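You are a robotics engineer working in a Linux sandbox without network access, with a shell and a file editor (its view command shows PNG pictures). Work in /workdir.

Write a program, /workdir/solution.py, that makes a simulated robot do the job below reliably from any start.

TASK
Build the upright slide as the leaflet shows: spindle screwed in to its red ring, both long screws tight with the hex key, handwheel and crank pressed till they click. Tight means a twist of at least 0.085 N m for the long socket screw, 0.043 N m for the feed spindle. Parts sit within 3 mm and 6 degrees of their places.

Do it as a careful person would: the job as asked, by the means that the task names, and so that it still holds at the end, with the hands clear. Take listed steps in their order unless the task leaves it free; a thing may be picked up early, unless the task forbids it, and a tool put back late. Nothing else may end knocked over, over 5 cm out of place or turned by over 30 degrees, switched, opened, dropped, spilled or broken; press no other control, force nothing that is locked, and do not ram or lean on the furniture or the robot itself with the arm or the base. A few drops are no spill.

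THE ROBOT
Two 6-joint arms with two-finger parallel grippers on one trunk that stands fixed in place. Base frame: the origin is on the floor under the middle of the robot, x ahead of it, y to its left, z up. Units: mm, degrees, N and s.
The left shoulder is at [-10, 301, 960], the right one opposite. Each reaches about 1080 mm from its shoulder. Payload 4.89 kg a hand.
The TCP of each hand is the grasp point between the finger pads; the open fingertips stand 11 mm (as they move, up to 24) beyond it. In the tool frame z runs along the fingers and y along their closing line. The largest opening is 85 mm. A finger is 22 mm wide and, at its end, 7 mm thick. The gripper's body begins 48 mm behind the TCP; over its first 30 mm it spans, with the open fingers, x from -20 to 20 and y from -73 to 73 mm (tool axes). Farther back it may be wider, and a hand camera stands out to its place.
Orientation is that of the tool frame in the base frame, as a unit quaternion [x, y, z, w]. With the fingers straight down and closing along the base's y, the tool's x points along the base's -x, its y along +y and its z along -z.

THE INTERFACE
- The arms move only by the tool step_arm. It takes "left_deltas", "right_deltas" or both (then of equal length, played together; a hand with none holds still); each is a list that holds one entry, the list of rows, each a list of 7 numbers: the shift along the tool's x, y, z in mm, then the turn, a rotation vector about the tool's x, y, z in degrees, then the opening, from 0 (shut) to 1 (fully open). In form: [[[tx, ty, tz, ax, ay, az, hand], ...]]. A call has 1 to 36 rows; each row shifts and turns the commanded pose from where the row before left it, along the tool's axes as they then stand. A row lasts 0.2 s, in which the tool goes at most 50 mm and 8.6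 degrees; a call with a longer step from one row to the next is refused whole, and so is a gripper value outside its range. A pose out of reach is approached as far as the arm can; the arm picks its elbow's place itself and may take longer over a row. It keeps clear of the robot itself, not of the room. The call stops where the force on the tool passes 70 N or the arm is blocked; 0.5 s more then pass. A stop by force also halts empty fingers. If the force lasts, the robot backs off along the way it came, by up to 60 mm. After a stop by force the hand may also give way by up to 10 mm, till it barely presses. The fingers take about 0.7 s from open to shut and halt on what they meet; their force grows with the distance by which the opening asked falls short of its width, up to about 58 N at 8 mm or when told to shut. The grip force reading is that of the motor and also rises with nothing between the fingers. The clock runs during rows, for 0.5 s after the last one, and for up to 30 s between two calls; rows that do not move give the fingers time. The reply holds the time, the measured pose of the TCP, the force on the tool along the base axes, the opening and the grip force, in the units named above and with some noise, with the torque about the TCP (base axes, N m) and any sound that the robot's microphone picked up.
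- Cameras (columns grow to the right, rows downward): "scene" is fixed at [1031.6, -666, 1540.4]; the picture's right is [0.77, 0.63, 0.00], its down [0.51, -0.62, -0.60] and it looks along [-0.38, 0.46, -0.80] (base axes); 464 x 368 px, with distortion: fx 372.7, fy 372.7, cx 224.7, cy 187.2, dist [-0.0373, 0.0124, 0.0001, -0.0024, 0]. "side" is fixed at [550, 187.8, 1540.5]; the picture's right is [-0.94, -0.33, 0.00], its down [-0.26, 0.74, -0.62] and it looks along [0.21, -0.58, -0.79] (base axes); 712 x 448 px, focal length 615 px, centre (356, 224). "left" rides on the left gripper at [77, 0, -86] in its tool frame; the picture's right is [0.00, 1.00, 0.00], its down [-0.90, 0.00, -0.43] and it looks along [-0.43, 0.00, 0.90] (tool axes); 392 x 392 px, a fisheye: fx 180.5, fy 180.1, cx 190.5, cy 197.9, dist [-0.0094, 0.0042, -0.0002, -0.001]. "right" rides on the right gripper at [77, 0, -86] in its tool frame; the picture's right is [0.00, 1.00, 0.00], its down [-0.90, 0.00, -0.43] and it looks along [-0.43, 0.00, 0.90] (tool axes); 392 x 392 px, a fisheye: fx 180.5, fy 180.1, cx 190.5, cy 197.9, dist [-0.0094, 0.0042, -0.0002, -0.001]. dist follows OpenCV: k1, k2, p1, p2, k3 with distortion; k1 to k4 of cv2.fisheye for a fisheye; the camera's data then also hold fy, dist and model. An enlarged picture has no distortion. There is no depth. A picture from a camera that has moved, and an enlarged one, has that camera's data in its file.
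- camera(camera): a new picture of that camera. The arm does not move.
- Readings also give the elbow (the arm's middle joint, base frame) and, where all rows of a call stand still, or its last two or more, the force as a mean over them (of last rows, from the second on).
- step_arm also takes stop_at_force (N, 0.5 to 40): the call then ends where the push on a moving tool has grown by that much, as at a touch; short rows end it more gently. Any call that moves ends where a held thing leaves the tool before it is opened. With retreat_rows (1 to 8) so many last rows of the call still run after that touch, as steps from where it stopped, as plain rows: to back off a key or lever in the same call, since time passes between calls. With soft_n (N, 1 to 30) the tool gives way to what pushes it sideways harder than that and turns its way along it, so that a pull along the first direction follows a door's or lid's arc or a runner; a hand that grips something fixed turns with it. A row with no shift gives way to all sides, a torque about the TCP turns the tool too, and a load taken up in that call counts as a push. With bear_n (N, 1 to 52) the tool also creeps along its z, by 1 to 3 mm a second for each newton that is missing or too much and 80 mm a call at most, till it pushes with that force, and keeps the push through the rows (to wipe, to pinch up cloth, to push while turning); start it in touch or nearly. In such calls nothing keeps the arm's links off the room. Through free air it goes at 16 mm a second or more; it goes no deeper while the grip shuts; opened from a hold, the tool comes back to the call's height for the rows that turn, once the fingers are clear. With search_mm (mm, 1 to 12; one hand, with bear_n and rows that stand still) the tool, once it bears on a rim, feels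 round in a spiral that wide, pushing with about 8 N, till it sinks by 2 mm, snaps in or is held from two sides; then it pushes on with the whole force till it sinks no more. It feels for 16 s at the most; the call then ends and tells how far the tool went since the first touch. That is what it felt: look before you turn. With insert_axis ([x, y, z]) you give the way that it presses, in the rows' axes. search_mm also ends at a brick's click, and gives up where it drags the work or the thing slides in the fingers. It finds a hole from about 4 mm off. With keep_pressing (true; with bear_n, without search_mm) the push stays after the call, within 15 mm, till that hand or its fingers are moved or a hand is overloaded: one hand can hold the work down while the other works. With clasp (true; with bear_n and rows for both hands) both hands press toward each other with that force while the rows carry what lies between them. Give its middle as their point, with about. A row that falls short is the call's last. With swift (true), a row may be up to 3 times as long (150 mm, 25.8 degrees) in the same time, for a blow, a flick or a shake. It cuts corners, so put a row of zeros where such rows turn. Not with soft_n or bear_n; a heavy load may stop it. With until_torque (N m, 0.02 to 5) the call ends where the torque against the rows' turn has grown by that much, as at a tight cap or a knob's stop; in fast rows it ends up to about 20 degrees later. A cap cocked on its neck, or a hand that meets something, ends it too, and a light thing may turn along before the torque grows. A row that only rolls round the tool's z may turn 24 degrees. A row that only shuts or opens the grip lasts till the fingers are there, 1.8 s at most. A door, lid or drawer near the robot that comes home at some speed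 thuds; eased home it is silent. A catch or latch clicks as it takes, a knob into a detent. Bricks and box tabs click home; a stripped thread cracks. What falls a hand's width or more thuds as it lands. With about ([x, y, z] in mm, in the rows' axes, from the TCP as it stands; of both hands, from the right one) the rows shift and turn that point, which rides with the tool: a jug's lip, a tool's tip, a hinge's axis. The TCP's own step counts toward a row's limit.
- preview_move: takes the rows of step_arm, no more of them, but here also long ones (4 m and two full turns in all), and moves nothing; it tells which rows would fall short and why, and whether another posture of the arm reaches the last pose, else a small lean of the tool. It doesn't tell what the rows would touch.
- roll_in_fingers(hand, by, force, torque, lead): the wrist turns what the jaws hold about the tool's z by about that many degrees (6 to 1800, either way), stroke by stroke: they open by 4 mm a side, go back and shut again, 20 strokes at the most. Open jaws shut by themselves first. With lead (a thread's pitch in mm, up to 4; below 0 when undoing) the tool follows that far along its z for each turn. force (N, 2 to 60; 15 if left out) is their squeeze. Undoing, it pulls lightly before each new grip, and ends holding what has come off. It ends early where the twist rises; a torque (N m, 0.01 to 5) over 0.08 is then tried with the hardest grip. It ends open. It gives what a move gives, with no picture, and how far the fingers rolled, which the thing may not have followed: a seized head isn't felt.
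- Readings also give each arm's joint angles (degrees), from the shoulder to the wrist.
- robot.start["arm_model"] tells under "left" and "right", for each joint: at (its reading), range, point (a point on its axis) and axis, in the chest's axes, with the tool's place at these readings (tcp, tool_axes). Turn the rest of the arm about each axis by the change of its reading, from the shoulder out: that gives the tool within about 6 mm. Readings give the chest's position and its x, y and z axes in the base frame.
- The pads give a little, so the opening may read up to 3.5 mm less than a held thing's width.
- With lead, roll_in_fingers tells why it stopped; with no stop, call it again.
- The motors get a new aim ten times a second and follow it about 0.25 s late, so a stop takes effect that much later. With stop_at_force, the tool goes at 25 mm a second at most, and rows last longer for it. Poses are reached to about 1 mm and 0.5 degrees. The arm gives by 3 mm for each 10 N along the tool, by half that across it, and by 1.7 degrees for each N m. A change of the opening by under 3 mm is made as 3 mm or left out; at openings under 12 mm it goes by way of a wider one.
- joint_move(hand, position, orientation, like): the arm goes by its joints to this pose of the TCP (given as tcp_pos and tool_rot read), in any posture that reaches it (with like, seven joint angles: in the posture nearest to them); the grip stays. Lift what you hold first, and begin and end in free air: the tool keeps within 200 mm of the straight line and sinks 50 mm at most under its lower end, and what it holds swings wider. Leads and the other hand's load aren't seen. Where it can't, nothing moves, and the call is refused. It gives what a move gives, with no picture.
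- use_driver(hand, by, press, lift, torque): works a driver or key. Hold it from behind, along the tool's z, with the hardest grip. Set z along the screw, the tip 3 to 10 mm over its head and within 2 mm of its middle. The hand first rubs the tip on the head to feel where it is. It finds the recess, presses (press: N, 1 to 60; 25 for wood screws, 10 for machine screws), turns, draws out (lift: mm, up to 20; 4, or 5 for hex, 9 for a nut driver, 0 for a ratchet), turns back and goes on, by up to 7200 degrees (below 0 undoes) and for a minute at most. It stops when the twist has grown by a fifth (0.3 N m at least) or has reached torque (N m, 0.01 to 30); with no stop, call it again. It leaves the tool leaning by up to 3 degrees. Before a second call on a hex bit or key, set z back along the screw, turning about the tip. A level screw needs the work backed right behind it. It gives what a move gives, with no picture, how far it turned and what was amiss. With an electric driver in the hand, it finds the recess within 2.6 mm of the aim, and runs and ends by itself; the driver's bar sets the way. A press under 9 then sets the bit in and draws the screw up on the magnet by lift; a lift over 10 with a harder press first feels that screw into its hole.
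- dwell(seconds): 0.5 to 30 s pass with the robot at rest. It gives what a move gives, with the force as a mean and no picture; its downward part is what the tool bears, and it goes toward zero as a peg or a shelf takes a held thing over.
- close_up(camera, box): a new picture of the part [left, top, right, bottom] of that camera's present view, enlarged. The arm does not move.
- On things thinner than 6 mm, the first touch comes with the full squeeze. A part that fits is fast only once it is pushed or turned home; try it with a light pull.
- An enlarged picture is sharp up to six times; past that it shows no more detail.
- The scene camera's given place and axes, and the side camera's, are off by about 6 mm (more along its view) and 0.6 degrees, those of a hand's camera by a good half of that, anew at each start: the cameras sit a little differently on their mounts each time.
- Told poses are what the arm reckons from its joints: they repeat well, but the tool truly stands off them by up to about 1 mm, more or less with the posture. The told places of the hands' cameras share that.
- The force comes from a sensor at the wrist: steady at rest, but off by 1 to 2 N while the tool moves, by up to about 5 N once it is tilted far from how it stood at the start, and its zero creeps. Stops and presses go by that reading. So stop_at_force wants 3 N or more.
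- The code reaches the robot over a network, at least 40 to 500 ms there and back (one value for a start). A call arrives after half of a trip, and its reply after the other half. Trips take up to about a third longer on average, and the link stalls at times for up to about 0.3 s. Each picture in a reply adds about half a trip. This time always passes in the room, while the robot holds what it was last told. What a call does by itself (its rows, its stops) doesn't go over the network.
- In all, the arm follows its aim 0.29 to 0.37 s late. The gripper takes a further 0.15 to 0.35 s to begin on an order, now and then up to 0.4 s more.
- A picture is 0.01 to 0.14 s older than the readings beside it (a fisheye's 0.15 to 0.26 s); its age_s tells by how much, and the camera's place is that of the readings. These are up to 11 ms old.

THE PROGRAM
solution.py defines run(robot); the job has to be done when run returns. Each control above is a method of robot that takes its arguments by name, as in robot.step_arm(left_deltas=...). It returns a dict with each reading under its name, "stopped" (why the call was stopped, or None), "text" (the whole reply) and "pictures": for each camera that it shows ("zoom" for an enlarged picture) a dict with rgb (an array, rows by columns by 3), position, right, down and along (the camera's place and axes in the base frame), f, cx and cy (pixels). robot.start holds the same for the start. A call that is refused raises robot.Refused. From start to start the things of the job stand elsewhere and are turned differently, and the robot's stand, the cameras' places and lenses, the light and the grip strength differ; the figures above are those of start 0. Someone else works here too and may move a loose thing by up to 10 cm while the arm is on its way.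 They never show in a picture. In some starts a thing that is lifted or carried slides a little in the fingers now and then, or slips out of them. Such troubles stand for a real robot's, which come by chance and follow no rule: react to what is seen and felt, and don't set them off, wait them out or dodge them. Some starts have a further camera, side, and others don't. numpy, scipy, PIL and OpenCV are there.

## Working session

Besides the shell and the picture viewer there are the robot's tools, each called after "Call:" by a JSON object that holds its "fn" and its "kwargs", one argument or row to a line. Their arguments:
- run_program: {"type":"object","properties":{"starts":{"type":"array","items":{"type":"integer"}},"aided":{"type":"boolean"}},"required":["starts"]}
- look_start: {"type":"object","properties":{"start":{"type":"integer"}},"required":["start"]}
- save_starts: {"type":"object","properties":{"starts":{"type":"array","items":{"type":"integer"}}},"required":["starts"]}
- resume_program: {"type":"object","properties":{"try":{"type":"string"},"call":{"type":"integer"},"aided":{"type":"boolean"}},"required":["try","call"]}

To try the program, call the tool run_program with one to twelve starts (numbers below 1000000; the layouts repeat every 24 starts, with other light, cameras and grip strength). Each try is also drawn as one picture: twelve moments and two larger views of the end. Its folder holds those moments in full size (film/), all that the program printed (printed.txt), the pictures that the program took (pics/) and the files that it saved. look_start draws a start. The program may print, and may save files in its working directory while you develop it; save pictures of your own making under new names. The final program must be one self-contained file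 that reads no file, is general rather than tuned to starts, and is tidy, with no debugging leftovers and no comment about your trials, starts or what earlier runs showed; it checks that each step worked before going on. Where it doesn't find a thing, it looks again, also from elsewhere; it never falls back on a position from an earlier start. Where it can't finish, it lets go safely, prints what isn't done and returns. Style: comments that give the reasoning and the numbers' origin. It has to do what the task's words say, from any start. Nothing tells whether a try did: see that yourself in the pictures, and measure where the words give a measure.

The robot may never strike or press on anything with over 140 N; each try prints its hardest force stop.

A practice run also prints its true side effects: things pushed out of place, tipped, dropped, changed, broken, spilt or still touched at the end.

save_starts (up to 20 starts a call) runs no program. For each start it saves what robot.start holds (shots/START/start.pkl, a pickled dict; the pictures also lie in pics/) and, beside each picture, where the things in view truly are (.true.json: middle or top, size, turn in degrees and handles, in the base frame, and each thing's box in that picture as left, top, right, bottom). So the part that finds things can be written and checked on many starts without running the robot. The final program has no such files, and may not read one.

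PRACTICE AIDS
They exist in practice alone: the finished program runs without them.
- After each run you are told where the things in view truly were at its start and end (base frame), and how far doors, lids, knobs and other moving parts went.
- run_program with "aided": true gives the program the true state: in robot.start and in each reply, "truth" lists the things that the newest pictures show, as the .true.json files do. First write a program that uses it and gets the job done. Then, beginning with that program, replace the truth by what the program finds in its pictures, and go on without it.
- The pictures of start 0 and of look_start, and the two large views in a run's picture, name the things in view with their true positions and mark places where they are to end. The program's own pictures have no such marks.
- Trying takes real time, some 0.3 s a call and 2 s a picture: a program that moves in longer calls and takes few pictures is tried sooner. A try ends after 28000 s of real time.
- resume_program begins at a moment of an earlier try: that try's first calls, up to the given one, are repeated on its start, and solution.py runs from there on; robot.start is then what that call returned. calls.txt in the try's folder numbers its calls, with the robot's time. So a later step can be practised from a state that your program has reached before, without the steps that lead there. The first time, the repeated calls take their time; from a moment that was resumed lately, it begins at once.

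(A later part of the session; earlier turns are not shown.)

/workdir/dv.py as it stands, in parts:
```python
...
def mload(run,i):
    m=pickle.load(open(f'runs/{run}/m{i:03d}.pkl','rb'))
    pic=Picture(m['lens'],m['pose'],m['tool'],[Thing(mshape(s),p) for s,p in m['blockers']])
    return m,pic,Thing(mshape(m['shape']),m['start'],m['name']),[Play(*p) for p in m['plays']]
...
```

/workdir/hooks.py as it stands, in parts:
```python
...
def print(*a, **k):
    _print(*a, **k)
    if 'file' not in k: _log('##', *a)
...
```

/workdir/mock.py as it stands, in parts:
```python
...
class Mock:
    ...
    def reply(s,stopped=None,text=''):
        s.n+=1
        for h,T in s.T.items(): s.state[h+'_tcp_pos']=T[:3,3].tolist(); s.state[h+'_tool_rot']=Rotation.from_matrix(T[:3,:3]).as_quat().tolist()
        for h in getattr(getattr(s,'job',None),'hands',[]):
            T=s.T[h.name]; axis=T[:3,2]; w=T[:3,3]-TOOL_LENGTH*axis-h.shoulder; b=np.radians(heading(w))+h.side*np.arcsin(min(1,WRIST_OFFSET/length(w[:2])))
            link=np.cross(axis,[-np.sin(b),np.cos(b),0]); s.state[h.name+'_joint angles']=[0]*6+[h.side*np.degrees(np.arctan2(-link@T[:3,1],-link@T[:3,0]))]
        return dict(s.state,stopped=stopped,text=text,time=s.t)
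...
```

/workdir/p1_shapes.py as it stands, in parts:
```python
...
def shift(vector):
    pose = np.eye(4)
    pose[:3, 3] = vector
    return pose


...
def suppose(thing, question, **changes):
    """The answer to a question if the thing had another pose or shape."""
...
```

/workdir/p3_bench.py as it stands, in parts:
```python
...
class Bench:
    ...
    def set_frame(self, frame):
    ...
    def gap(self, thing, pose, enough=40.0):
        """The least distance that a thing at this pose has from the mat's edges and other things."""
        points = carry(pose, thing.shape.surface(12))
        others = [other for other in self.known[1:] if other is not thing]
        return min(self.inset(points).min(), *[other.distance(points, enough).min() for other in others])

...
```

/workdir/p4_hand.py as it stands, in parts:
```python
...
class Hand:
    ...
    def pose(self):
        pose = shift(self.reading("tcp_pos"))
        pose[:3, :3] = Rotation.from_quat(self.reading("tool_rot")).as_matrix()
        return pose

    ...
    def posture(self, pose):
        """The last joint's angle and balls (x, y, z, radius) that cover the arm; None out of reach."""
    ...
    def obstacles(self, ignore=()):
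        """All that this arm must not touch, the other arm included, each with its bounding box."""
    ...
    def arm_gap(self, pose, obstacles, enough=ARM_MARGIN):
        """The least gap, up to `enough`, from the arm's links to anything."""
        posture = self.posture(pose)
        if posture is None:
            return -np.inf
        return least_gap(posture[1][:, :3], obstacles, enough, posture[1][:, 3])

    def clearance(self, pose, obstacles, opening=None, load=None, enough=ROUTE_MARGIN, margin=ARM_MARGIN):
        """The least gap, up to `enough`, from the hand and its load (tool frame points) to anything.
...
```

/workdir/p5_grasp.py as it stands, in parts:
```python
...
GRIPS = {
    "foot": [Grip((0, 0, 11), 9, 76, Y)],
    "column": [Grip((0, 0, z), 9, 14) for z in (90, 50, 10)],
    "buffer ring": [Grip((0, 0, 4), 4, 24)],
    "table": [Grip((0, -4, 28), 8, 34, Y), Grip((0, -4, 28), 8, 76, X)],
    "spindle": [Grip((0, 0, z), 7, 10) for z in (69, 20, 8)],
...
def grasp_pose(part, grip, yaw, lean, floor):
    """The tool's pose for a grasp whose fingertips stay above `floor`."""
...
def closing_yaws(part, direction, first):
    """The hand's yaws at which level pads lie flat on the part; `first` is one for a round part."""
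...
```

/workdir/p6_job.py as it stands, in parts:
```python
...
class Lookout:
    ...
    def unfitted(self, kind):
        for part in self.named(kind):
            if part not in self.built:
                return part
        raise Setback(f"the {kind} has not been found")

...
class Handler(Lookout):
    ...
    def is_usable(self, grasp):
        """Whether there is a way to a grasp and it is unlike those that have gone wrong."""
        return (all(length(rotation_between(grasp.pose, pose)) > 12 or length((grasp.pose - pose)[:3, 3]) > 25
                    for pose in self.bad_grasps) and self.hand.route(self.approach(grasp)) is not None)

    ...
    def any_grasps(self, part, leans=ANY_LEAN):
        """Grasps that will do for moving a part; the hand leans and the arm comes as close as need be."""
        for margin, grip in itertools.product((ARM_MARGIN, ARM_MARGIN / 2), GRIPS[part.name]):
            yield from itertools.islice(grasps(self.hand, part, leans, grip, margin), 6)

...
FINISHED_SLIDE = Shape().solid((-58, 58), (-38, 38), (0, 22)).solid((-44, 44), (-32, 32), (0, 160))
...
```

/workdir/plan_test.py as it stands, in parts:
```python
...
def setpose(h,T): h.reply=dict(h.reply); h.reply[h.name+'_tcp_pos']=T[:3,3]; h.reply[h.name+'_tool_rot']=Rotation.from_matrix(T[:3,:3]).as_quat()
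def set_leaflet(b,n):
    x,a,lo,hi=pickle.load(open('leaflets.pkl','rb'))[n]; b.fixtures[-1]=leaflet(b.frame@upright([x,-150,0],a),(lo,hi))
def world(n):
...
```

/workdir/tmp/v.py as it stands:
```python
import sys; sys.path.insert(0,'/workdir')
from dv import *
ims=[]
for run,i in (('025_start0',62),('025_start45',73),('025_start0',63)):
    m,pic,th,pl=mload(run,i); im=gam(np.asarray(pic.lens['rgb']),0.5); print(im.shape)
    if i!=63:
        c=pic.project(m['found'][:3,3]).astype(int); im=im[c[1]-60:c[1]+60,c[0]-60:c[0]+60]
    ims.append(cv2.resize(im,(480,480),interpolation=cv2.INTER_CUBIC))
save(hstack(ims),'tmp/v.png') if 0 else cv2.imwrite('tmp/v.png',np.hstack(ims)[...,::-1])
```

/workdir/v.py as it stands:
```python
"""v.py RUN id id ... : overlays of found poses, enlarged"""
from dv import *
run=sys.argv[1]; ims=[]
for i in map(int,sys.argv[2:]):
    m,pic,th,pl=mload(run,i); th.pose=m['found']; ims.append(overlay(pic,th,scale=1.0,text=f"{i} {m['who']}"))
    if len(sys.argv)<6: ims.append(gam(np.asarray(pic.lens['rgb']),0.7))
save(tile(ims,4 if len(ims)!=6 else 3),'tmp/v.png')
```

```bash
cd /workdir && sed -n 28,50p runs/056_start281/log.txt | cut -c1-420; echo ...; sed -n 378,412p runs/056_start281/log.txt | cut -c1-260; sed -n 1,248p p3_bench.py
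```

```text
[  89.8| 49] look tilt 0 dist 321 f 392 cpu 0.2
[  89.8| 49] survey [('foot', [879.0, -165.0, 752.0]), ('table', [763.0, -258.0, 762.0]), ('handwheel', [749.0, -327.0, 749.0]), ('head plate', [652.0, -429.0, 749.0]), ('collar', [645.0, -259.0, 747.0]), ('crank', [837.0, -257.0, 747.0]), ('buffer ring', [814.0, -440.0, 745.0]), ('buffer ring', [651.0, -143.0, 745.0]), ('thrust ring', [873.0, 17.0, 744.0])] cpu 18.8
[ 110.3| 51] look tilt 0 dist 230 f 533 cpu 0.2
[ 110.3| 51]   match3 find_again foot q0.99 [-0.68 -0.49  0.49] [ 878.43 -164.63  740.85] 
[ 119.6| 55]   settle [  0.13  -0.33 -15.35] 0.21 [ 0.23 -0.23  0.35] 0.21
[ 122.5| 56]     step_arm {'stop_at_force': 6} [878.5, -164.4, 755.1] F [0.0, -0.1, 0.1] T [0.02, -0.02, 0.02] w 84.8 
[ 126.3| 58] pick ('foot', '[ 878.43 -164.63  755.55] z[-0.  0. -1.] yaw 98', 85, 'w', 75.9, 'hold', '[ 0.18  0.   14.45] z[ 0. -0. -1.] yaw -180') cpu 0.0
[ 131.1| 62]   match4 hold foot q0.93 [-0.19  0.11  0.18 -0.03  0.02 -0.04] [ 845.   -179.11  758.68] 
[ 131.1| 62] measure_hold (True, '[ 0.19  0.16 14.41] z[ 0. -0. -1.] yaw -180') cpu 0.6
[ 133.9| 63]   settle [-0.79  0.03 -7.84] 0.70 [-0.09 -0.07 -0.24] 0.37
[ 136.8| 64]     step_arm {'stop_at_force': 6} [844.4, -179.0, 755.5] F [-0.2, 0.3, -12.0] T [0.01, -0.04, 0.05] w 75.9 stopped in row 10 (right hand): the force on the tool changed by as mu
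[ 141.9| 67] relocate ('foot', array([ 844.09, -179.19,  751.85])) cpu 1.2
[ 145.5| 70] look tilt 0 dist 230 f 406 cpu 0.2
[ 145.5| 70]   match5 find_again foot q0.99 [ 0.01 -0.21  0.03] [ 843.88 -179.16  740.85] 
[ 145.5| 70] attempt ('=======', 'ready_foot', [], True) cpu 20.9
[ 149.3| 72] look tilt 0 dist 160 f 831 cpu 0.2
[ 149.3| 72]   match6 find_again crank q0.87 [-0.15  0.01  0.21] [ 818.75 -256.66  747.18] 
[ 149.3| 72]   match7 find_again face q0.64 [-0.3   6.23 -0.25] [ 860.96 -258.07  747.18] 
[ 149.3| 72]   match8 find_again crank q0.87 [-0.15  0.01  0.21] [ 818.75 -256.66  747.18] 
[ 149.3| 72]   match9 find_again face q0.54 [-0.37  6.93 -0.28] [ 861.65 -258.12  747.18] 
[ 149.3| 72] attempt ('=======', 'lay_out', [], True) cpu 2.9
[ 154.4| 74] look tilt 0 dist 158 f 830 cpu 0.2
[ 154.4| 74]   match10 inspect column q0.89 [0.05 0.03] [684.14 -89.08 744.85] 
...
[1225.3|518]   settle [  0.1   -0.61 -15.37] 0.39 [-0.4   0.29 -0.07] 0.39 [-0.6   0.19 -0.17] 0.39 [ 0.3  -0.01  0.33] 0.39
[1228.3|519]     step_arm {'stop_at_force': 8, 'soft_n': 3} [844.3, -180.0, 900.1] F [0.7, -0.2, 0.8] T [0.07, 0.06, 0.02] w 52.5 stopped in row 12 (right hand): the force on the tool changed by as mu
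[1228.3|519] lower_onto ('miss', array([ 0.42,  0.26, -0.03])) cpu 0.6
[1233.4|522] attempt ('=======', 'fit', [('handwheel', 0)], True) cpu 2.2
[1241.3|526]   settle [-0.27  0.52 -0.65] 0.43 [-0.07 -0.58 -0.05] 0.43 [ 0.13 -0.48  0.65] 0.43
[1244.9|527]     step_arm {'stop_at_force': 5} [843.7, -178.7, 918.3] F [0.3, 0.4, 1.3] T [-0.07, 0.06, 0.01] w 0.0 stopped in row 14 (right hand): the force on the tool changed by as mu
[1244.9|527] touch 0.35269281677153685 cpu 0.0
[1247.8|528]     step_arm {'bear_n': 25} [844.2, -178.5, 916.8] F [-3.0, 0.0, 24.8] T [-0.11, 0.29, 0.03] w 0.0  heard: snap
[1249.3|529] attempt ('=======', 'press', [], True) cpu 0.0
[1255.5|533] look tilt 0 dist 160 f 826 cpu 0.4
[1255.5|533]   match97 find_again crank q0.84 [-0.57  0.01  0.01] [ 818.76 -256.47  747.18] 
[1255.5|533]   match98 find_again face q0.65 [-0.37  6.24 -0.35] [ 860.98 -258.03  747.18] 
[1255.5|533]   match99 find_again crank q0.84 [-0.61  0.01  0.01] [ 818.76 -256.46  747.18] 
[1255.5|533]   match100 find_again face q0.90 [ 8.83 -7.27 29.74] [ 847.32 -225.05  747.18] 
[1255.5|533] relocate RAISED the crank is out of reach
[1255.5|533] ##   setback: the crank is out of reach
[1265.0|537] look tilt 0 dist 160 f 816 cpu 0.2
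[1265.0|537]   match101 find_again crank q1.00 [ 0.44 -1.16  9.34] [ 846.14 -215.57  747.18] 
[1265.0|537]   match102 find_again face q0.00 [0. 0. 0.] [ 811.62 -229.68  747.18] 
[1265.0|537] relocate RAISED the crank is out of reach
[1265.0|537] ##   setback: the crank is out of reach
[1277.1|542] look tilt 0 dist 159 f 815 cpu 0.3
[1277.1|542]   match103 find_again crank q1.00 [-0.17  0.61 -5.07] [ 846.76 -220.7   747.18] 
[1277.1|542]   match104 find_again face q0.00 [0. 0. 0.] [ 810.47 -220.48  747.18] 
[1277.1|542] relocate RAISED the crank is out of reach
[1277.1|542] ##   setback: the crank is out of reach
[1287.4|547] look tilt 0 dist 161 f 827 cpu 0.2
[1287.4|547]   match105 find_again crank q1.00 [0.38 0.   0.31] [ 846.74 -220.27  747.18] 
[1287.4|547]   match106 find_again face q0.00 [0. 0. 0.] [ 811.08 -225.5   747.18] 
[1287.4|547] relocate RAISED the crank is out of reach
[1287.4|547] ##   setback: the crank is out of reach
[1297.5|552] look tilt 0 dist 160 f 826 cpu 0.3
[1297.5|552]   match107 find_again crank q1.00 [ 0.25 -0.3   2.45] [ 846.43 -217.74  747.18] 
[1297.5|552]   match108 find_again face q0.00 [0. 0. 0.] [ 811.1  -225.31  747.18] 
[1297.5|552] relocate RAISED the crank is out of reach


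# ------------------------------------------------------------------------------------ bench

# Colours as Picture.colours gives them: the mean and the spread seen across pictures.
MAT = ((0, 0, 0), (0.1, 0.1, 0.8))
WOOD = ((-0.8, 0.14, -0.4), (0.25, 0.15, 0.5))
WHITE = ((-0.38, -0.14, 0.7), (0.12, 0.1, 0.5))
BLACK = ((-0.39, -0.13, -1.0), (0.14, 0.12, 0.5))
STEEL = ((-0.33, -0.12, 0.3), (0.15, 0.12, 0.9))
BRASS = ((-0.52, 0.39, 0.25), (0.15, 0.18, 0.6))
COLOURS = {
    "foot": ((-0.13, -0.34, -0.1), (0.1, 0.1, 0.5)),
    "buffer ring": ((-1.7, -0.2, -1.0), (0.5, 0.2, 0.6)),
    "head plate": ((-0.36, -0.2, -0.5), (0.12, 0.1, 0.35)),
    "key": ((-0.14, -0.55, -0.3), (0.15, 0.2, 0.6)),
    "thrust ring": BRASS, "table": WHITE, "collar": WHITE, "handwheel": WHITE,
    "crank": BLACK, "screw": BLACK, "column": STEEL, "spindle": STEEL,
}

# The bench's frame lies on the mat under the first column, with x along the racks, away from
# the robot.  The racks are bolted down, so once they are found, so are the bench's edges and
# all else that is fixed to it.  The sizes were measured in the hand camera's pictures.
NOMINAL_BENCH_HEIGHT = 740.0
RACKS = (Shape().box((-18, 108), (-17, 17), (0, 36)).box((-18, 108), (51, 85), (0, 36))
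         .holes([0, 45], 104, 3.2, 4.1).holes([0, 45], 104, 6.5).holes([0, 45], 103.5, 7))  # and both columns
WOODWORK = (Shape().solid((-18, 108), (-17, 17), (0, 36)).solid((-18, 108), (51, 85), (0, 36))
            .solid((-22, 152), (163, 197), (0, 22)).solid((197, 231), (213, 247), (0, 32))
            .solid((153, 187), (10, 40), (0, 12)))
RACK_HOLES = {"column": [(0, 0), (45, 0)], "spindle": [(90, 0)],
              "screw": [(-3, 68), (33, 68)], "key": [(91, 68)]}
RACK_MOUTHS = {"column": face(7.6), "spindle": face(5.6), "screw": face(3.6), "key": face(3.5)}
RACK_FLOOR, RACK_DEPTH = 4.0, 32.0  # the holes end this far above the mat and are this deep
LOOSE_PARTS = ("foot", "table", "handwheel", "head plate", "collar", "crank", "thrust ring",
               "buffer ring", "buffer ring")
MAT_LOW, MAT_HIGH = np.array([-85, -590]), np.array([280, 160])  # the part of it that is free
LEAFLET_LEAN, LEAFLET_WIDTH = 27, 450
FIXTURES = (
    (Shape().solid((-85, 600), (-590, 690), (-40, 0)), np.eye(4)),  # bench top
    (WOODWORK, np.eye(4)),
    (Shape().solid((-30, 120), (-10, 10), (0, 6)).solid((-30, 120), (58, 78), (0, 6))
     .solid((-34, 164), (170, 190), (0, 6)).solid((160, 180), (-3, 53), (0, 6))
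     .solid((204, 224), (200, 260), (0, 6)), np.eye(4)),  # bolted tabs
    (Shape().solid((-15, 145), (172, 188), (0, 75)).solid((198, 230), (214, 246), (0, 150))
     .solid((-85, 280), (245, 690), (0, 60)), np.eye(4)),  # the other kit and its screwdriver
    (Shape().solid((0, 200), (165, 690), (0, 340)), shift(280 * X) @ turn(Y, LEAFLET_LEAN)),  # its leaflet
    (Shape().solid((-600, 600), (-700, -585), (-700, 900)), np.eye(4)),  # wall
    (Shape().solid((-1100, -186), (-700, -480), (-700, 900)), np.eye(4)),  # door frame
)


# The pose of a part that stands in it, how deep it is, and the face to aim by.
Hole = namedtuple("Hole", "pose depth mouth")


def leaflet(frame, ends):
    """A leaflet that leans back from its lower edge, which runs along the frame's y."""
    return Thing(Shape().solid((-5, 200), ends, (0, 340)), frame @ turn(Y, LEAFLET_LEAN))


def rack_guesses(pictures):
    """Frames at which wood on green, summed over the pictures, is laid out like the racks."""
    grid = level_grid([700, 0, NOMINAL_BENCH_HEIGHT + 25], 900, 5)
    evidence = np.mean([picture.likeness(WOOD, grid) - picture.likeness(MAT, grid)
                        for picture in pictures], 0)
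    rest = shift([-100, -110, 0])
    found = footprints(evidence, grid, WOODWORK, rest, range(-90, 91, 3), 3)
    return [(score, shift(-25 * Z) @ pose) for score, pose in found]


class Bench:
    """What is known to stand on the bench."""

    def __init__(self):
        self.frame = None
        self.fixtures, self.parts, self.holes = [], [], {}
        self.unsurveyed = True

    def set_frame(self, frame):
        self.frame = frame
        self.fixtures = [Thing(shape, frame @ pose) for shape, pose in FIXTURES]
        self.fixtures.append(leaflet(frame @ shift(235 * X), (-480, 170)))  # as near as it may be, until seen
        # The key's handle lies across its rack.
        self.holes = {kind: [Hole(frame @ upright([x, y, RACK_FLOOR], 90), RACK_DEPTH, RACK_MOUTHS[kind])
                             for x, y in spots] for kind, spots in RACK_HOLES.items()}
        self.parts = [Thing(SHAPES[kind], hole.pose, kind, hole)
                      for kind, holes in self.holes.items() for hole in holes]

    def find_leaflet(self, pictures):
        """The slide's leaflet stands loose; its lower edge is a long line between mat and white."""
        def beside(frames, side):
            return np.array([carry(frame, np.outer(along, Y) + side * X) for frame in frames])

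        along = np.arange(-320, 321, 10)
        frames = [self.frame @ upright([x, -150, 0], slant)
                  for x in range(200, 380, 3) for slant in range(-20, 21)]
        before, behind = beside(frames, -5), beside(frames, 5)
        edges = np.max([picture.likeness(MAT, before) * picture.likeness(WHITE, behind)
                        for picture in pictures], 0)
        best = edges.sum(1).argmax()
        seen = along[edges[best] > 0.5]
        if len(seen) >= 10:
            # It ends only where the mat is seen to go on past that line.
            beyond = beside([frames[best]], 20)[0]
            bare = along[np.max([picture.likeness(MAT, beyond) for picture in pictures], 0) > 0.5]
            first, last = np.percentile(seen, (15, 85))
            low, high = max([along[0], *bare[bare < first]]), min([along[-1], *bare[bare > last]])
            first, last = seen[(seen >= low) & (seen <= high)][[0, -1]]
            ends = max(low, last - LEAFLET_WIDTH), min(high, first + LEAFLET_WIDTH)
            self.fixtures[-1] = leaflet(frames[best], ends)

    @property
    def height(self):
        return self.frame[2, 3]

    @property
    def middle(self):
        return carry(self.frame, [*(MAT_LOW + MAT_HIGH) / 2, 0])

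    @property
    def things(self):
        """Until every loose part has been seen, the tallest of them might lie anywhere."""
        anywhere = Shape().solid(*zip(MAT_LOW, MAT_HIGH), (0, SHAPES["table"].high[2]))
        return self.known + [Thing(anywhere, self.frame)] * self.unsurveyed

    @property
    def known(self):
        return self.fixtures + self.parts

    def free_holes(self, kind):
        return [hole for hole in self.holes[kind] if all(part.hole is not hole for part in self.parts)]

    def inset(self, points):
        """How far points are inside the mat's edges toward the robot and the wall."""
        return (carry(inverse(self.frame), points)[..., :2] - MAT_LOW).min(-1)

    def gap(self, thing, pose, enough=40.0):
        """The least distance that a thing at this pose has from the mat's edges and other things."""
        points = carry(pose, thing.shape.surface(12))
        others = [other for other in self.known[1:] if other is not thing]
        return min(self.inset(points).min(), *[other.distance(points, enough).min() for other in others])

    def room(self, spots, ignore=()):
        """How far points on the mat are from its near edges and from all known things, up to 120."""
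        points = np.stack([spots * [1, 1, 0] + (self.height + z) * Z for z in (3, 10)])
        gaps = [other.distance(points, 120).min(0) for other in self.known[1:] if other not in ignore]
        return np.min([*gaps, self.inset(spots)], 0)

    def proposals(self, pictures, part, rest, ignore):
        """Poses on the mat at which a part's footprint shows its colour, as (score, picture, pose)."""
        top, proposals = Thing(part.shape, rest).corners()[:, 2].max(), []
        step = 3 if part.name == "screw" else 10  # so slender, it soon misses its footprint
        yaws = [0] if part.name in ROUND_PARTS and abs(rest[2, 2]) > 0.99 else range(0, 360, step)
        for picture in pictures:
            ray = picture.ray(np.array(picture.tone.shape[1::-1]) / 2)
            grid = level_grid(picture.eye + ray * (self.height + 0.8 * top - picture.eye[2]) / ray[2], 230, 2)
            # The floor and the bench's rim are as grey as steel, so they count for nothing.
            evidence = (2 * picture.likeness(COLOURS[part.name], grid) - 1) * (self.inset(grid) > 6)
            for score, pose in footprints(evidence, grid, part.shape, rest, yaws, 8):
                pose = shift(-0.8 * top * Z) @ pose
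                if score > 0.2 and self.room(Thing(part.shape, pose).middle, ignore) > 1:
                    proposals.append((score, picture, pose))
        return sorted(proposals, key=lambda proposal: -proposal[0])

    def recognise(self, pictures, part, instead_of=(), least_quality=0.6):
        """The poses at which the pictures show a loose part, one for each place, the likeliest first.

        Its colour and footprint propose places, and its edges decide between them.
        """
        def near(thing, entries):
            return sum(length((other.middle - thing.middle)[:2]) < 25 for _, other in entries)

        ways, ignore, found = rests(part.name), [part, *instead_of], []
        others = [other for other in self.known if other not in ignore]
        # The racks, their tabs and the foot are broad enough to keep up a part that lands steady on them.
        perches = self.fixtures[1:3] + [other for other in self.parts if other.name == "foot"]
        for rest in ways if part.has_fallen else ways[:1]:
            is_steady = part.name in RACK_HOLES or np.isclose(abs(rest[2, 2]), abs(ways[0][2, 2]))
            may_perch, tried = part.has_fallen and is_steady, []
            overlooked = ignore + perches if may_perch else ignore
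            for score, picture, pose in self.proposals(pictures, part, rest, overlooked):
                thing = Thing(part.shape, pose, part.name)
                if len(tried) < 8 and near(thing, tried) < 3:
                    thing.pose = landed(thing, picture.eye, others) if may_perch else pose
                    if in_sight(thing.middle[None], picture.eye, others).all():
                        thing.pose, quality, _ = match_lying(picture.behind(others), thing, 9, 12)
                        tried.append((score * quality * (quality > least_quality), thing))
            # Its holes go right through, so a head plate on its back passes for upright as well.
            favour = 1.08 if rest[2, 2] < -0.9 and part.name == "head plate" else 1
            found += [(favour * merit, thing) for merit, thing in tried if merit > 0.15]
        found.sort(key=lambda entry: -entry[0])
        return [thing.pose for i, (_, thing) in enumerate(found) if not near(thing, found[:i])]


def landed(part, eye, others):
    """The pose of a fallen part that seems to lie on the mat, if other things in fact hold it up.

    That is the lowest along the line of sight, a rod at any slope, at which it cuts into none
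    of them, give or take the error of its place.  It lies no higher than the racks are.
    """
    middle, axis = part.middle, part.pose[:3, 2]
    ray, slopes, errors = (eye - middle) / (eye - middle)[2], [0], [0 * X, 3 * X, -3 * X, 3 * Y, -3 * Y]
    if part.shape.is_rod and abs(axis[2]) < 0.5:
        slopes, errors = sorted(range(-36, 37, 3), key=abs), errors + [8 * axis, -8 * axis]
    poses = [turn(np.cross(axis, Z), slope, middle) @ part.pose for slope in slopes]
    points = np.array([carry(pose, part.shape.surface(7)) for pose in poses])
    points = points[:, None] + np.array(errors)[:, None]
    near = [other for other in others if other.distance(points[0, 0], 20).min() < 20]
    for lift in range(0, 42, 2):
        gaps = [other.distance(points + lift * ray, 1).min(-1) for other in near]
        fits = np.min([np.ones(points.shape[:2]), *gaps], 0).max(-1) > -0.8
        if fits.any():
            return shift(lift * ray) @ poses[fits.argmax()]
    return part.pose


def find_crank_hole(picture, pose):
    """How clearly a picture shows the hole of a handwheel, and the wheel's pose turned to suit it."""
    hole = shift([CRANK_OFFSET, 0, SHAPES["handwheel"].high[2]])
    poses = [pose @ turn(Z, spin) for spin in range(0, 360, 3)]
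    fits = [edge_fit(picture, Thing(CRANK_HOLE, pose @ hole)) for pose in poses]
    return max(fits), poses[np.argmax(fits)]


def which_way_up(picture, part, pose):
    """Flips the pose of a table or handwheel if need be: only their tops show the nut or the hole."""
    if abs(pose[2, 2]) < 0.9 or part.name not in ("table", "handwheel"):
        return pose
    top = part.shape.high * Z
    down, up = sorted([pose, pose @ turn(Y, 180, top / 2)], key=lambda pose: pose[2, 2])
    if part.name == "table":
        return up if picture.likeness(BRASS, around(carry(up, top), 15)).max() > 0.4 else down
    return up if find_crank_hole(picture, up)[0] > 0.4 else down  # a hole gives 0.5 or more, a bare face 0.3


def match_lying(picture, part, reach, yaw):
    """Matches a part that lies on a level face, both ways round if its ends differ."""
    is_level = abs(part.pose[2, 2]) > 0.99
    if is_level and part.name in ROUND_PARTS:
        return match(picture, part, flat_play(part.middle, reach))
    # The twin of a rod that leans on something keeps that slope.
    is_propped = part.shape.is_rod and abs(part.pose[2, 2]) > 0.14
    axis = np.cross(np.cross(part.pose[:3, 2], Z), part.pose[:3, 2]) if is_propped else Z
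    twin = Thing(part.shape, turn(axis / length(axis), 180, part.middle) @ part.pose)
    ways_round = [part, twin] if part.name == "table" or not is_level else [part]
    return max((match(picture, thing, flat_play(part.middle, reach, yaw)) for thing in ways_round),
               key=lambda found: found.quality)
```

```bash
cd /workdir && python v.py 056_start281 97 100 101
```

```text
(no output)
```

View /workdir/tmp/v.png

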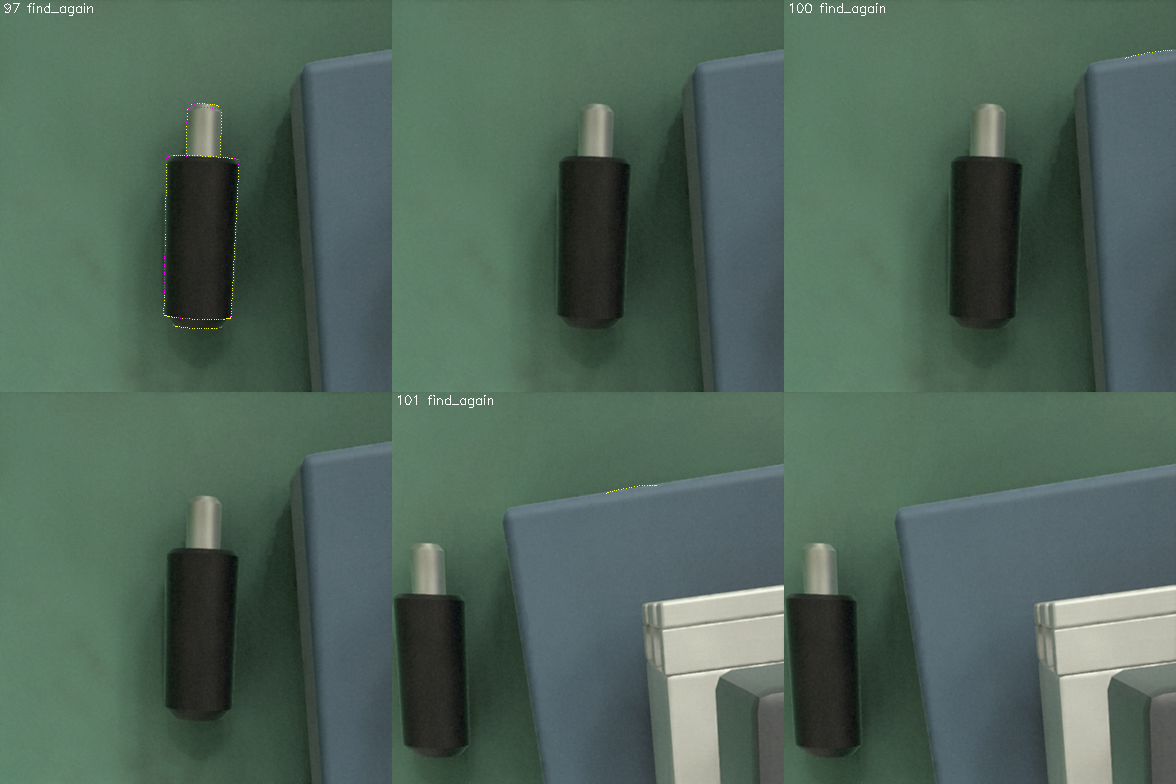

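```bash
cd /workdir && cat plan_test.py | head -70; sed -n 1,16p runs/056_start281/log.txt | cut -c1-200; grep -n "true\|truly" runs/056_start281/*.txt | head -3; ls runs/056_start281 | grep -v "^m[0-9]"
```

```text
"""plans all grasps offline from the true places"""
from dv import *
np.set_printoptions(precision=0,suppress=True)
names={'slide foot':'foot','red buffer ring':'buffer ring','slide table':'table','thrust ring':'thrust ring','head plate':'head plate','graduated collar':'collar','slide handwheel':'handwheel','crank handle':'crank'}
class R: pass
def setpose(h,T): h.reply=dict(h.reply); h.reply[h.name+'_tcp_pos']=T[:3,3]; h.reply[h.name+'_tool_rot']=Rotation.from_matrix(T[:3,:3]).as_quat()
def set_leaflet(b,n):
    x,a,lo,hi=pickle.load(open('leaflets.pkl','rb'))[n]; b.fixtures[-1]=leaflet(b.frame@upright([x,-150,0],a),(lo,hi))
def world(n):
    r=R(); r.start=pickle.load(open(f'shots/{n}/start.pkl','rb')); j=Job(r); o,ex,ey=rackframe(n); j.bench.set_frame(upright(o,heading(ex))); j.bench.unsurveyed=False; set_leaflet(j.bench,n)
    mid=carry(j.bench.frame,[*(MAT_LOW+MAT_HIGH)/2,0]); j.hand=min(j.hands,key=lambda h:length(h.shoulder-mid))
    for h in j.hands: h.travel=(lambda h:lambda goal:setpose(h,goal))(h)
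    j.hand.other.park()
    for t in truth(n):
        if t['name'] in names:
            k=names[t['name']]; j.bench.parts.append(Thing(SHAPES[k],upright([*t['centre'][:2],740],t['yaw']+{'crank':-90,'foot':180}.get(k,0))@rests(k)[0],k))
    return j
if __name__=='__main__':
  for n in (map(int,sys.argv[1:]) if sys.argv[1:] else range(24)):
    j=world(n); out=[]; t0=time.time(); foot=j.foot; h=j.hand
    def lean(g): return round(np.degrees(np.arccos(-g.pose[2,2])))
    def pick(part,g): j.last=(part,g)
    def set_down(places):
        part,g=j.last; out.append(f'move {part.name} lean {lean(g)} w{g.width} by {length(places[0][:3,3]-part.position):.0f}'); part.pose=places[0]
    def rack(key,spins): out.append(f'turn key {spins[0]}'); key.pose=j.bench.free_hole(key)@turn(Z,spins[0])
    j.pick=pick; j.set_down=set_down; j.rack=rack; j.inspect=j.read_label=lambda p:None
    try: j.ready_foot()
    except Setback as e: out.append(f'!!! {e}'); j.built=[foot]
    for seat in [*COLUMN_SEATS,*RING_SEATS,TABLE_SEAT,SPINDLE_SEAT,THRUST_SEAT,PLATE_SEAT,*SCREW_SEATS,Seat('key',-24,136,136,[]),COLLAR_SEAT,WHEEL_SEAT,CRANK_SEAT]:
        part=[p for p in j.named(seat.kind) if p not in j.built][0]; fall=RING_FALL*(seat.kind=='buffer ring')
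        places=[foot.pose@upright([seat.x,0,seat.home+fall],s) for s in seat.spins]; lift=seat.entry-seat.home-fall+12
        try:
            j.fetch(part,places,lift); g=j.last[1]
            if lean(g) not in (0,20): out.append(f'{part.name} lean {lean(g)}')
            p=best_placing(h,part,g.hold,g.width,places,lift)
        except Setback as e: out.append(f'!!! {e}'); p=places[0]
        if seat.kind=='key': part.pose=j.bench.free_hole(part); continue
        part.pose=shift(-(fall+{'spindle':9,'screw':6,'handwheel':1.2}.get(seat.kind,0))*Z)@p
        j.built.append(part)
    print(n,h.name,*out,f'{time.time()-t0:.0f}s',sep=' | ',flush=True)
[  10.8|  4] look tilt 0 dist 271 f 315 cpu 0.2
[  10.8|  4]   match1 fit_racks face q0.87 [-0.21 12.81  0.13 -1.35] [687.69 -89.71 738.65] 
[  13.7|  6] look tilt 0 dist 170 f 664 cpu 0.1
[  16.3|  8] look tilt 0 dist 260 f 832 cpu 0.1
[  18.9| 10] look tilt 22 dist 190 f 957 cpu 0.1
[  21.7| 12] look tilt 22 dist 190 f 634 cpu 0.1
[  25.6| 14] look tilt 28 dist 171 f 604 cpu 0.1
[  29.8| 16] look tilt 35 dist 169 f 823 cpu 0.1
[  34.8| 18] look tilt 0 dist 170 f 629 cpu 0.1
[  41.8| 20] look tilt 0 dist 170 f 656 cpu 0.1
[  41.8| 20] calibrate (array([ 0.29, -2.89, -2.84]), array([-0.03,  0.15, -0.16]), np.float64(739.611522143968)) cpu 0.1
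[  45.9| 22]   settle [-0.11 -0.2   0.41] 0.36
[  49.2| 23] touch 1.2884778560319319 cpu 0.0
[  50.3| 24] calibrate (array([ 0.14, -2.53, -4.2 ]), array([-0.1 ,  0.24, -0.25]), np.float64(740.8473071832284)) cpu 0.1
[  50.3| 24]   match2 fit_racks face q0.88 [ 0.17 -0.06 -0.22] [684.14 -89.1  740.85] 
[  50.3| 24] attempt ('=======', 'find_bench', [], True) cpu 3.3
calls.txt
film
film.png
log.txt
pics
printed.txt
solution.py
```

```bash
cd /workdir && cat mock.py; cat mockset.sh mockall.sh; cat ed.py
```

```text
"""runs the whole program on a kinematic stand-in: true places, perfect matches"""
import sys
import dv
from dv import *
from plan_test import names,set_leaflet
G=dv.__dict__
class Mock:
    class Refused(Exception): pass
    def __init__(s,n):
        s.start=pickle.load(open(f'shots/{n}/start.pkl','rb')); s.state={k:v for k,v in s.start.items() if k!='pictures'}; s.T={}; s.t=0; s.n=0; s.width=0; s.pics=0
        for h in ('left','right'):
            T=shift(s.start[h+'_tcp_pos']); T[:3,:3]=Rotation.from_quat(s.start[h+'_tool_rot']).as_matrix(); s.T[h]=T
    def reply(s,stopped=None,text=''):
        s.n+=1
        for h,T in s.T.items(): s.state[h+'_tcp_pos']=T[:3,3].tolist(); s.state[h+'_tool_rot']=Rotation.from_matrix(T[:3,:3]).as_quat().tolist()
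        for h in getattr(getattr(s,'job',None),'hands',[]):
            T=s.T[h.name]; axis=T[:3,2]; w=T[:3,3]-TOOL_LENGTH*axis-h.shoulder; b=np.radians(heading(w))+h.side*np.arcsin(min(1,WRIST_OFFSET/length(w[:2])))
            link=np.cross(axis,[-np.sin(b),np.cos(b),0]); s.state[h.name+'_joint angles']=[0]*6+[h.side*np.degrees(np.arctan2(-link@T[:3,1],-link@T[:3,0]))]
        return dict(s.state,stopped=stopped,text=text,time=s.t)
    def step_arm(s,**k):
        h='left' if 'left_deltas' in k else 'right'; rows=k[h+'_deltas'][0]; assert 1<=len(rows)<=36
        for r in rows:
            assert length(r[:3])<=50 and (length(r[3:6])<=8.6 or abs(r[5])<=24 and length(r[:5])==0) and 0<=r[6]<=1,r
            D=shift(r[:3]); D[:3,:3]=Rotation.from_rotvec(r[3:6],degrees=True).as_matrix(); s.T[h]=s.T[h]@D; s.t+=0.2
            if r[6]>0: s.width=0
            s.state[h+'_gripper_width']=max(r[6]*85,s.width)
        s.t+=1
        return s.reply(text='heard: snap' if 'bear_n' in k else '')
    def close_up(s,camera,box):
        C=s.T[camera]@NOMINAL_MOUNT; s.pics+=1
        return dict(s.reply(),pictures={'zoom':dict(rgb=np.zeros((8,8,3),np.uint8),right=C[:3,0],down=C[:3,1],along=C[:3,2],position=C[:3,3],f=500,cx=4,cy=4)})
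    def roll_in_fingers(s,hand,**k):
        s.T[hand]=shift(-9*Z)@s.T[hand]; s.width=0; s.state[hand+'_gripper_width']=18; s.t+=140; return s.reply('the twist rose')
    def use_driver(s,hand,**k):
        s.T[hand]=shift(-15*Z)@s.T[hand]@turn(Z,0); s.t+=160; return s.reply('the twist has grown','turned: 2100')
def fuzz(n,seed):
    from plan_test import world
    rng=np.random.default_rng(seed); j=world(n); b=j.bench; loose=[p for p in b.parts if not p.hole]; moved=[]
    for p in loose: p.pose=shift([*rng.uniform(-0.7,0.7,2),1.3])@p.pose
    for i in rng.permutation(len(loose))[:3 if 1000<=seed<2000 else 0]:
        p=loose[i]
        for _ in range(200):
            d=rng.uniform(30,100)*upright((0,0,0),rng.uniform(0,360))[:3,0]; pose=shift(d)@turn(Z,rng.uniform(-180,180),p.middle)@p.pose
            m=p.middle+d; q=carry(inverse(b.frame),m)
            if b.gap(p,pose)>12 and q[0]<240 and -440<q[1]<130 and length((m-j.hand.shoulder)[:2])<1040: p.pose=pose; moved.append(p.name); break
    if seed>=3000:
        for p in loose: p.pose=shift(-500*Z)@p.pose
        for p in sorted(loose,key=lambda p:-np.prod(p.shape.high-p.shape.low)):
            big=p.name in('foot','head plate','handwheel')
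            for _ in range(3000):
                m=carry(b.frame,[rng.uniform(-5 if p.name=='foot' else -70,225 if big else 265),rng.uniform(-420,-60 if big else 140),0])
                pose=upright(m+1.3*Z,rng.uniform(-180,180))@rests(p.name)[0]
                if b.gap(p,pose)>(20 if big else 10) and 620<length(m[:2])<(1020 if p.name in('foot','table') else 1075) and length((m-j.hand.shoulder)[:2])<(900 if big else 1030): p.pose=pose; break
            else: raise SystemExit(f'{seed} no layout')
    return [(p.name,p.pose) for p in loose],moved
def simulate(n,verbose=False):
    seed=n; n=n%24
    r=Mock(n); out=[]; fuzzed=fuzz(n,seed)[0] if seed>=24 else None
    rng=np.random.default_rng(seed); noisy=seed>=24
    def mmatch(pic,thing,plays):
        am=np.array([rng.normal(0,0.3 if p.pivot is None else 1.2 if thing.hole and p.axis[2]==0 else 0.2) for p in plays])*noisy
        if thing.hole and noisy: return Match(displaced(thing.hole.pose@turn(Z,heading((inverse(thing.hole.pose)@thing.pose)[:3,0])),plays,am),0.9,am)
        return Match(displaced(thing.pose,plays,am),0.9,am)
    G['match']=mmatch; G['edge_fit']=lambda p,t:0
    o,ex,ey=rackframe(n); F=upright(o+noisy*(rng.normal(0,0.6,3)+[0,0,1.3]),heading(ex)+noisy*rng.normal(0,0.2)); G['rack_guesses']=lambda p:[(1,F)]
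    victim=[None]
    if 2000<=seed<3000 or seed>=3000 and rng.random()<0.3: victim[0]=rng.choice(['buffer ring']*2+['table','head plate','collar','handwheel','thrust ring','crank'])
    def inspect(s,part):
        if part.name==victim[0]:
            victim[0]=None; b=s.bench
            for _ in range(300):
                d=rng.uniform(50,95)*upright((0,0,0),rng.uniform(0,360))[:3,0]; pose=shift(d)@turn(Z,rng.uniform(-30,30),part.middle)@part.pose
                m=part.middle+d; q=carry(inverse(b.frame),m)
                if b.gap(part,pose)>15 and q[0]<265 and -450<q[1]<165: part.pose=pose; out.append(f'someone {part.name} {q[:2].round()} reach {length((m-s.hand.shoulder)[:2]):.0f}'); break
        Lookout.inspect(s,part)
    Job.inspect=inspect
    init=Job.__init__
    def finit(s,robot): Handler.__init__(s,robot); r.job=s
    Job.__init__=finit
    Hand.calibrate=lambda s,si,a,height_error:a
    Picture.likeness=lambda s,c,p:np.float32([1])
    todo=[t for t in truth(n) if t['name'] in names]
    def recognise(s,pics,part,instead_of=()): return [recognise1(s,part.name)]
    def recognise1(s,kind):
        if fuzzed is not None:
            t=next((t for t in fuzzed if t[0]==kind),None)
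            if t is None: return s.frame@shift([150,-330,0])@rests(kind)[0]
            fuzzed[:]=[u for u in fuzzed if u is not t]; return t[1]
        t=next((t for t in todo if names[t['name']]==kind),None)
        if t is None: return s.frame@shift([150,-330,0])@rests(kind)[0]
        todo.remove(t); return upright([*t['centre'][:2],740],t['yaw']+{'crank':-90,'foot':180}.get(kind,0))@G['rests'](kind)[0]
    Bench.recognise=recognise
    Bench.find_leaflet=lambda s,p:set_leaflet(s,n)
    def lower(s,distance,force,step=3,**o):
        f=sys._getframe(1); who=f.f_code.co_name
        if who in('touch','set_down'): s.line(shift(-(12 if who=='touch' else 10)*Z)@s.pose,step); return True
        s.line(shift(-distance*Z)@s.pose,step)
        if who=='pick':
            r.width=f.f_locals['grasp'].width; g=f.f_locals['grasp']; lean=round(np.degrees(np.arccos(-g.pose[2,2])))
            if sys._getframe(2).f_code.co_name!='fetch' or lean>20: out.append(f"{sys._getframe(2).f_code.co_name} {f.f_locals['part'].name} {lean}")
        return False
    Hand.lower=lower
    def descend(s,goal):
        s.hand.line(shift((goal[2,3]+9*sys._getframe(1).f_locals['is_rest']-s.hand.held.position[2])*Z)@s.hand.pose,1.6)
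    Job.descend=descend
    def drive(s,screw,bottom):
        h=s.hand; ob=h.obstacles(); p=s.stroke_start(carry(screw.pose,screw.shape.high*Z)-10*Z); h.line(p)
        g=min(h.clearance(p@turn(Z,a),ob,margin=5) for a in range(0,325,20))
        if g<8: out.append(f'drive gap {g:.0f}')
        h.roll(150); h.roll(-150); h.rise(14); screw.pose=shift(-6*Z)@screw.pose; r.t+=90; return True
    Job.drive=drive
    stand=Handler.stand
    def stood(s,part,options):
        stand(s,part,options)
        if sys._getframe(1).f_code.co_name!='return_key': out.append(f'stand {part.name} {carry(inverse(s.bench.frame),part.position).round()}')
    Job.stand=stood
    look=Hand.look
    def looked(s,point,*a,**k):
        p=look(s,point,*a,**k); tilt=np.degrees(np.arccos((p.eye-point)[2]/length(p.eye-point))); who=sys._getframe(1)
        if tilt>10 and who.f_code.co_name in('aim','inspect'): out.append(f"{who.f_code.co_name}:{getattr(who.f_locals.get('part') or s.held,'name','')}@{tilt:.0f}")
        return p
    Hand.look=looked
    G['print']=lambda *a:out.append('>>'+' '.join(map(str,a)))
    t0=time.time()
    try: run(r)
    finally: Hand.look=look
    print(seed,f'L{n}',*out,f'{r.n} calls {r.pics} pics {r.t:.0f}s cpu {time.time()-t0:.0f}',sep=' | ',flush=True)
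if __name__=='__main__':
    for n in (map(int,sys.argv[1:]) if sys.argv[1:] else range(24)): simulate(n)
#!/bin/bash
# usage: mockset.sh OUT seeds...
cd /workdir; out=$1; shift; printf "%s\n" "$@" | OMP_NUM_THREADS=1 xargs -P 2 -n 1 timeout 900 python3 mock.py > tmp/$out.raw 2>&1
sort -n tmp/$out.raw | sed -e 's/>>Not done: \([^;]*\);[^|]*/NOT DONE \1 /' -e 's/>>The upright slide is built./OK/' | python3 -c "
import sys,itertools
for l in sys.stdin: print(' | '.join(k for k,_ in itertools.groupby(l.rstrip().split(' | '))))" > tmp/$out.txt
#!/bin/bash
cd /workdir; python3 mock.py 0 2 4 6 8 10 12 14 16 18 20 22 > tmp/m1.txt 2>&1 & python3 mock.py 1 3 5 7 9 11 13 15 17 19 21 23 > tmp/m2.txt 2>&1; wait
cat tmp/m1.txt tmp/m2.txt | sort -n | sed -e 's/>>Not done: \([^;]*\);[^|]*/NOT DONE \1 /' -e 's/>>The upright slide is built./OK/' | python3 -c "
import sys,itertools
for l in sys.stdin: print(' | '.join(k for k,_ in itertools.groupby(l.rstrip().split(' | '))))"
def sub(f,a,b,n=1):
    s=open(f).read(); assert s.count(a)>=1,(f,a); open(f,'w').write(s.replace(a,b) if n==0 else s.replace(a,b,n))
def between(f,a,b,new):
    s=open(f).read(); i=s.index(a); j=s.index(b,i+1) if b else len(s); open(f,'w').write(s[:i]+new+s[j:])
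```

```bash
cd /workdir && mkdir -p bak31 && cp p?_*.py bak31/ && cat > d32.py <<'EOF'
from plan_test import *
import dv
np.set_printoptions(precision=1,suppress=True)
m,pic,thing,_=mload('056_start281',6)
j=world(17); b=j.bench; h=j.hand
b.set_frame(shift([0,0,0.85])@b.frame); set_leaflet(b,17)
j0=world(17)
loose=[p for p in j0.bench.parts if not p.hole]
for p in loose: p.pose=shift(0.85*Z)@p.pose
b.parts+=loose
foot=j.foot; crank=j.unfitted('crank')
print('crank',crank.pose[:3,3],m['found'][:3,3]); crank.pose=m['found']
setpose(h,m['tool']); h.reply['right_gripper_width']=0; h.reply['right_joint angles']=[0]*7
print('before: grasps',len(list(j.any_grasps(crank))),'gap',b.gap(crank,crank.pose))
foot.pose=mload('056_start281',5)[0]['found']; j.built=[foot]
print('gap',b.gap(crank,crank.pose))
g=list(j.any_grasps(crank)); print(len(g),[j.is_usable(x) for x in g])
print(suppose(foot,lambda:len(list(j.any_grasps(crank))),shape=FINISHED_SLIDE))
for grip in GRIPS['crank']:
    for lean in (0,20,-20,35,-35):
        for yaw in closing_yaws(crank,grip.direction,0):
            p=grasp_pose(crank,grip,yaw,lean,b.height+1.2)
            print(grip.width,lean,round(yaw),h.posture(p) and round(h.posture(p)[0]),round(h.clearance(p,h.obstacles(ignore=[crank,b.fixtures[0]]),grip.width+7,None,10,6),1), round(h.arm_gap(p,h.obstacles(),30),1))
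EOF
python d32.py
```

```text
crank [ 819.  -257.4  747.2] [ 818.7 -256.7  747.2]
before: grasps 12 gap 15.662960058581007
gap 10.213970290770874
0 []
0
13 0 -1 -4 -6.5 30
13 0 179 None -inf -inf
13 20 -1 -4 -6.7 30
13 20 179 None -inf -inf
13 -20 -1 -3 -4.7 30
13 -20 179 None -inf -inf
13 35 -1 -4 -6.7 30
13 35 179 None -inf -inf
13 -35 -1 None -inf -inf
13 -35 179 None -inf -inf
36 0 89 86 -8.1 30
36 0 -91 -94 -8.1 30
36 20 89 93 -8.2 30
36 20 -91 -100 -7.4 30
36 -20 89 80 -7.4 30
36 -20 -91 -87 -8.2 30
36 35 89 99 -8.0 27.8
36 35 -91 -107 -7.1 30
36 -35 89 73 -7.1 30
36 -35 -91 -81 -8.0 27.8
```

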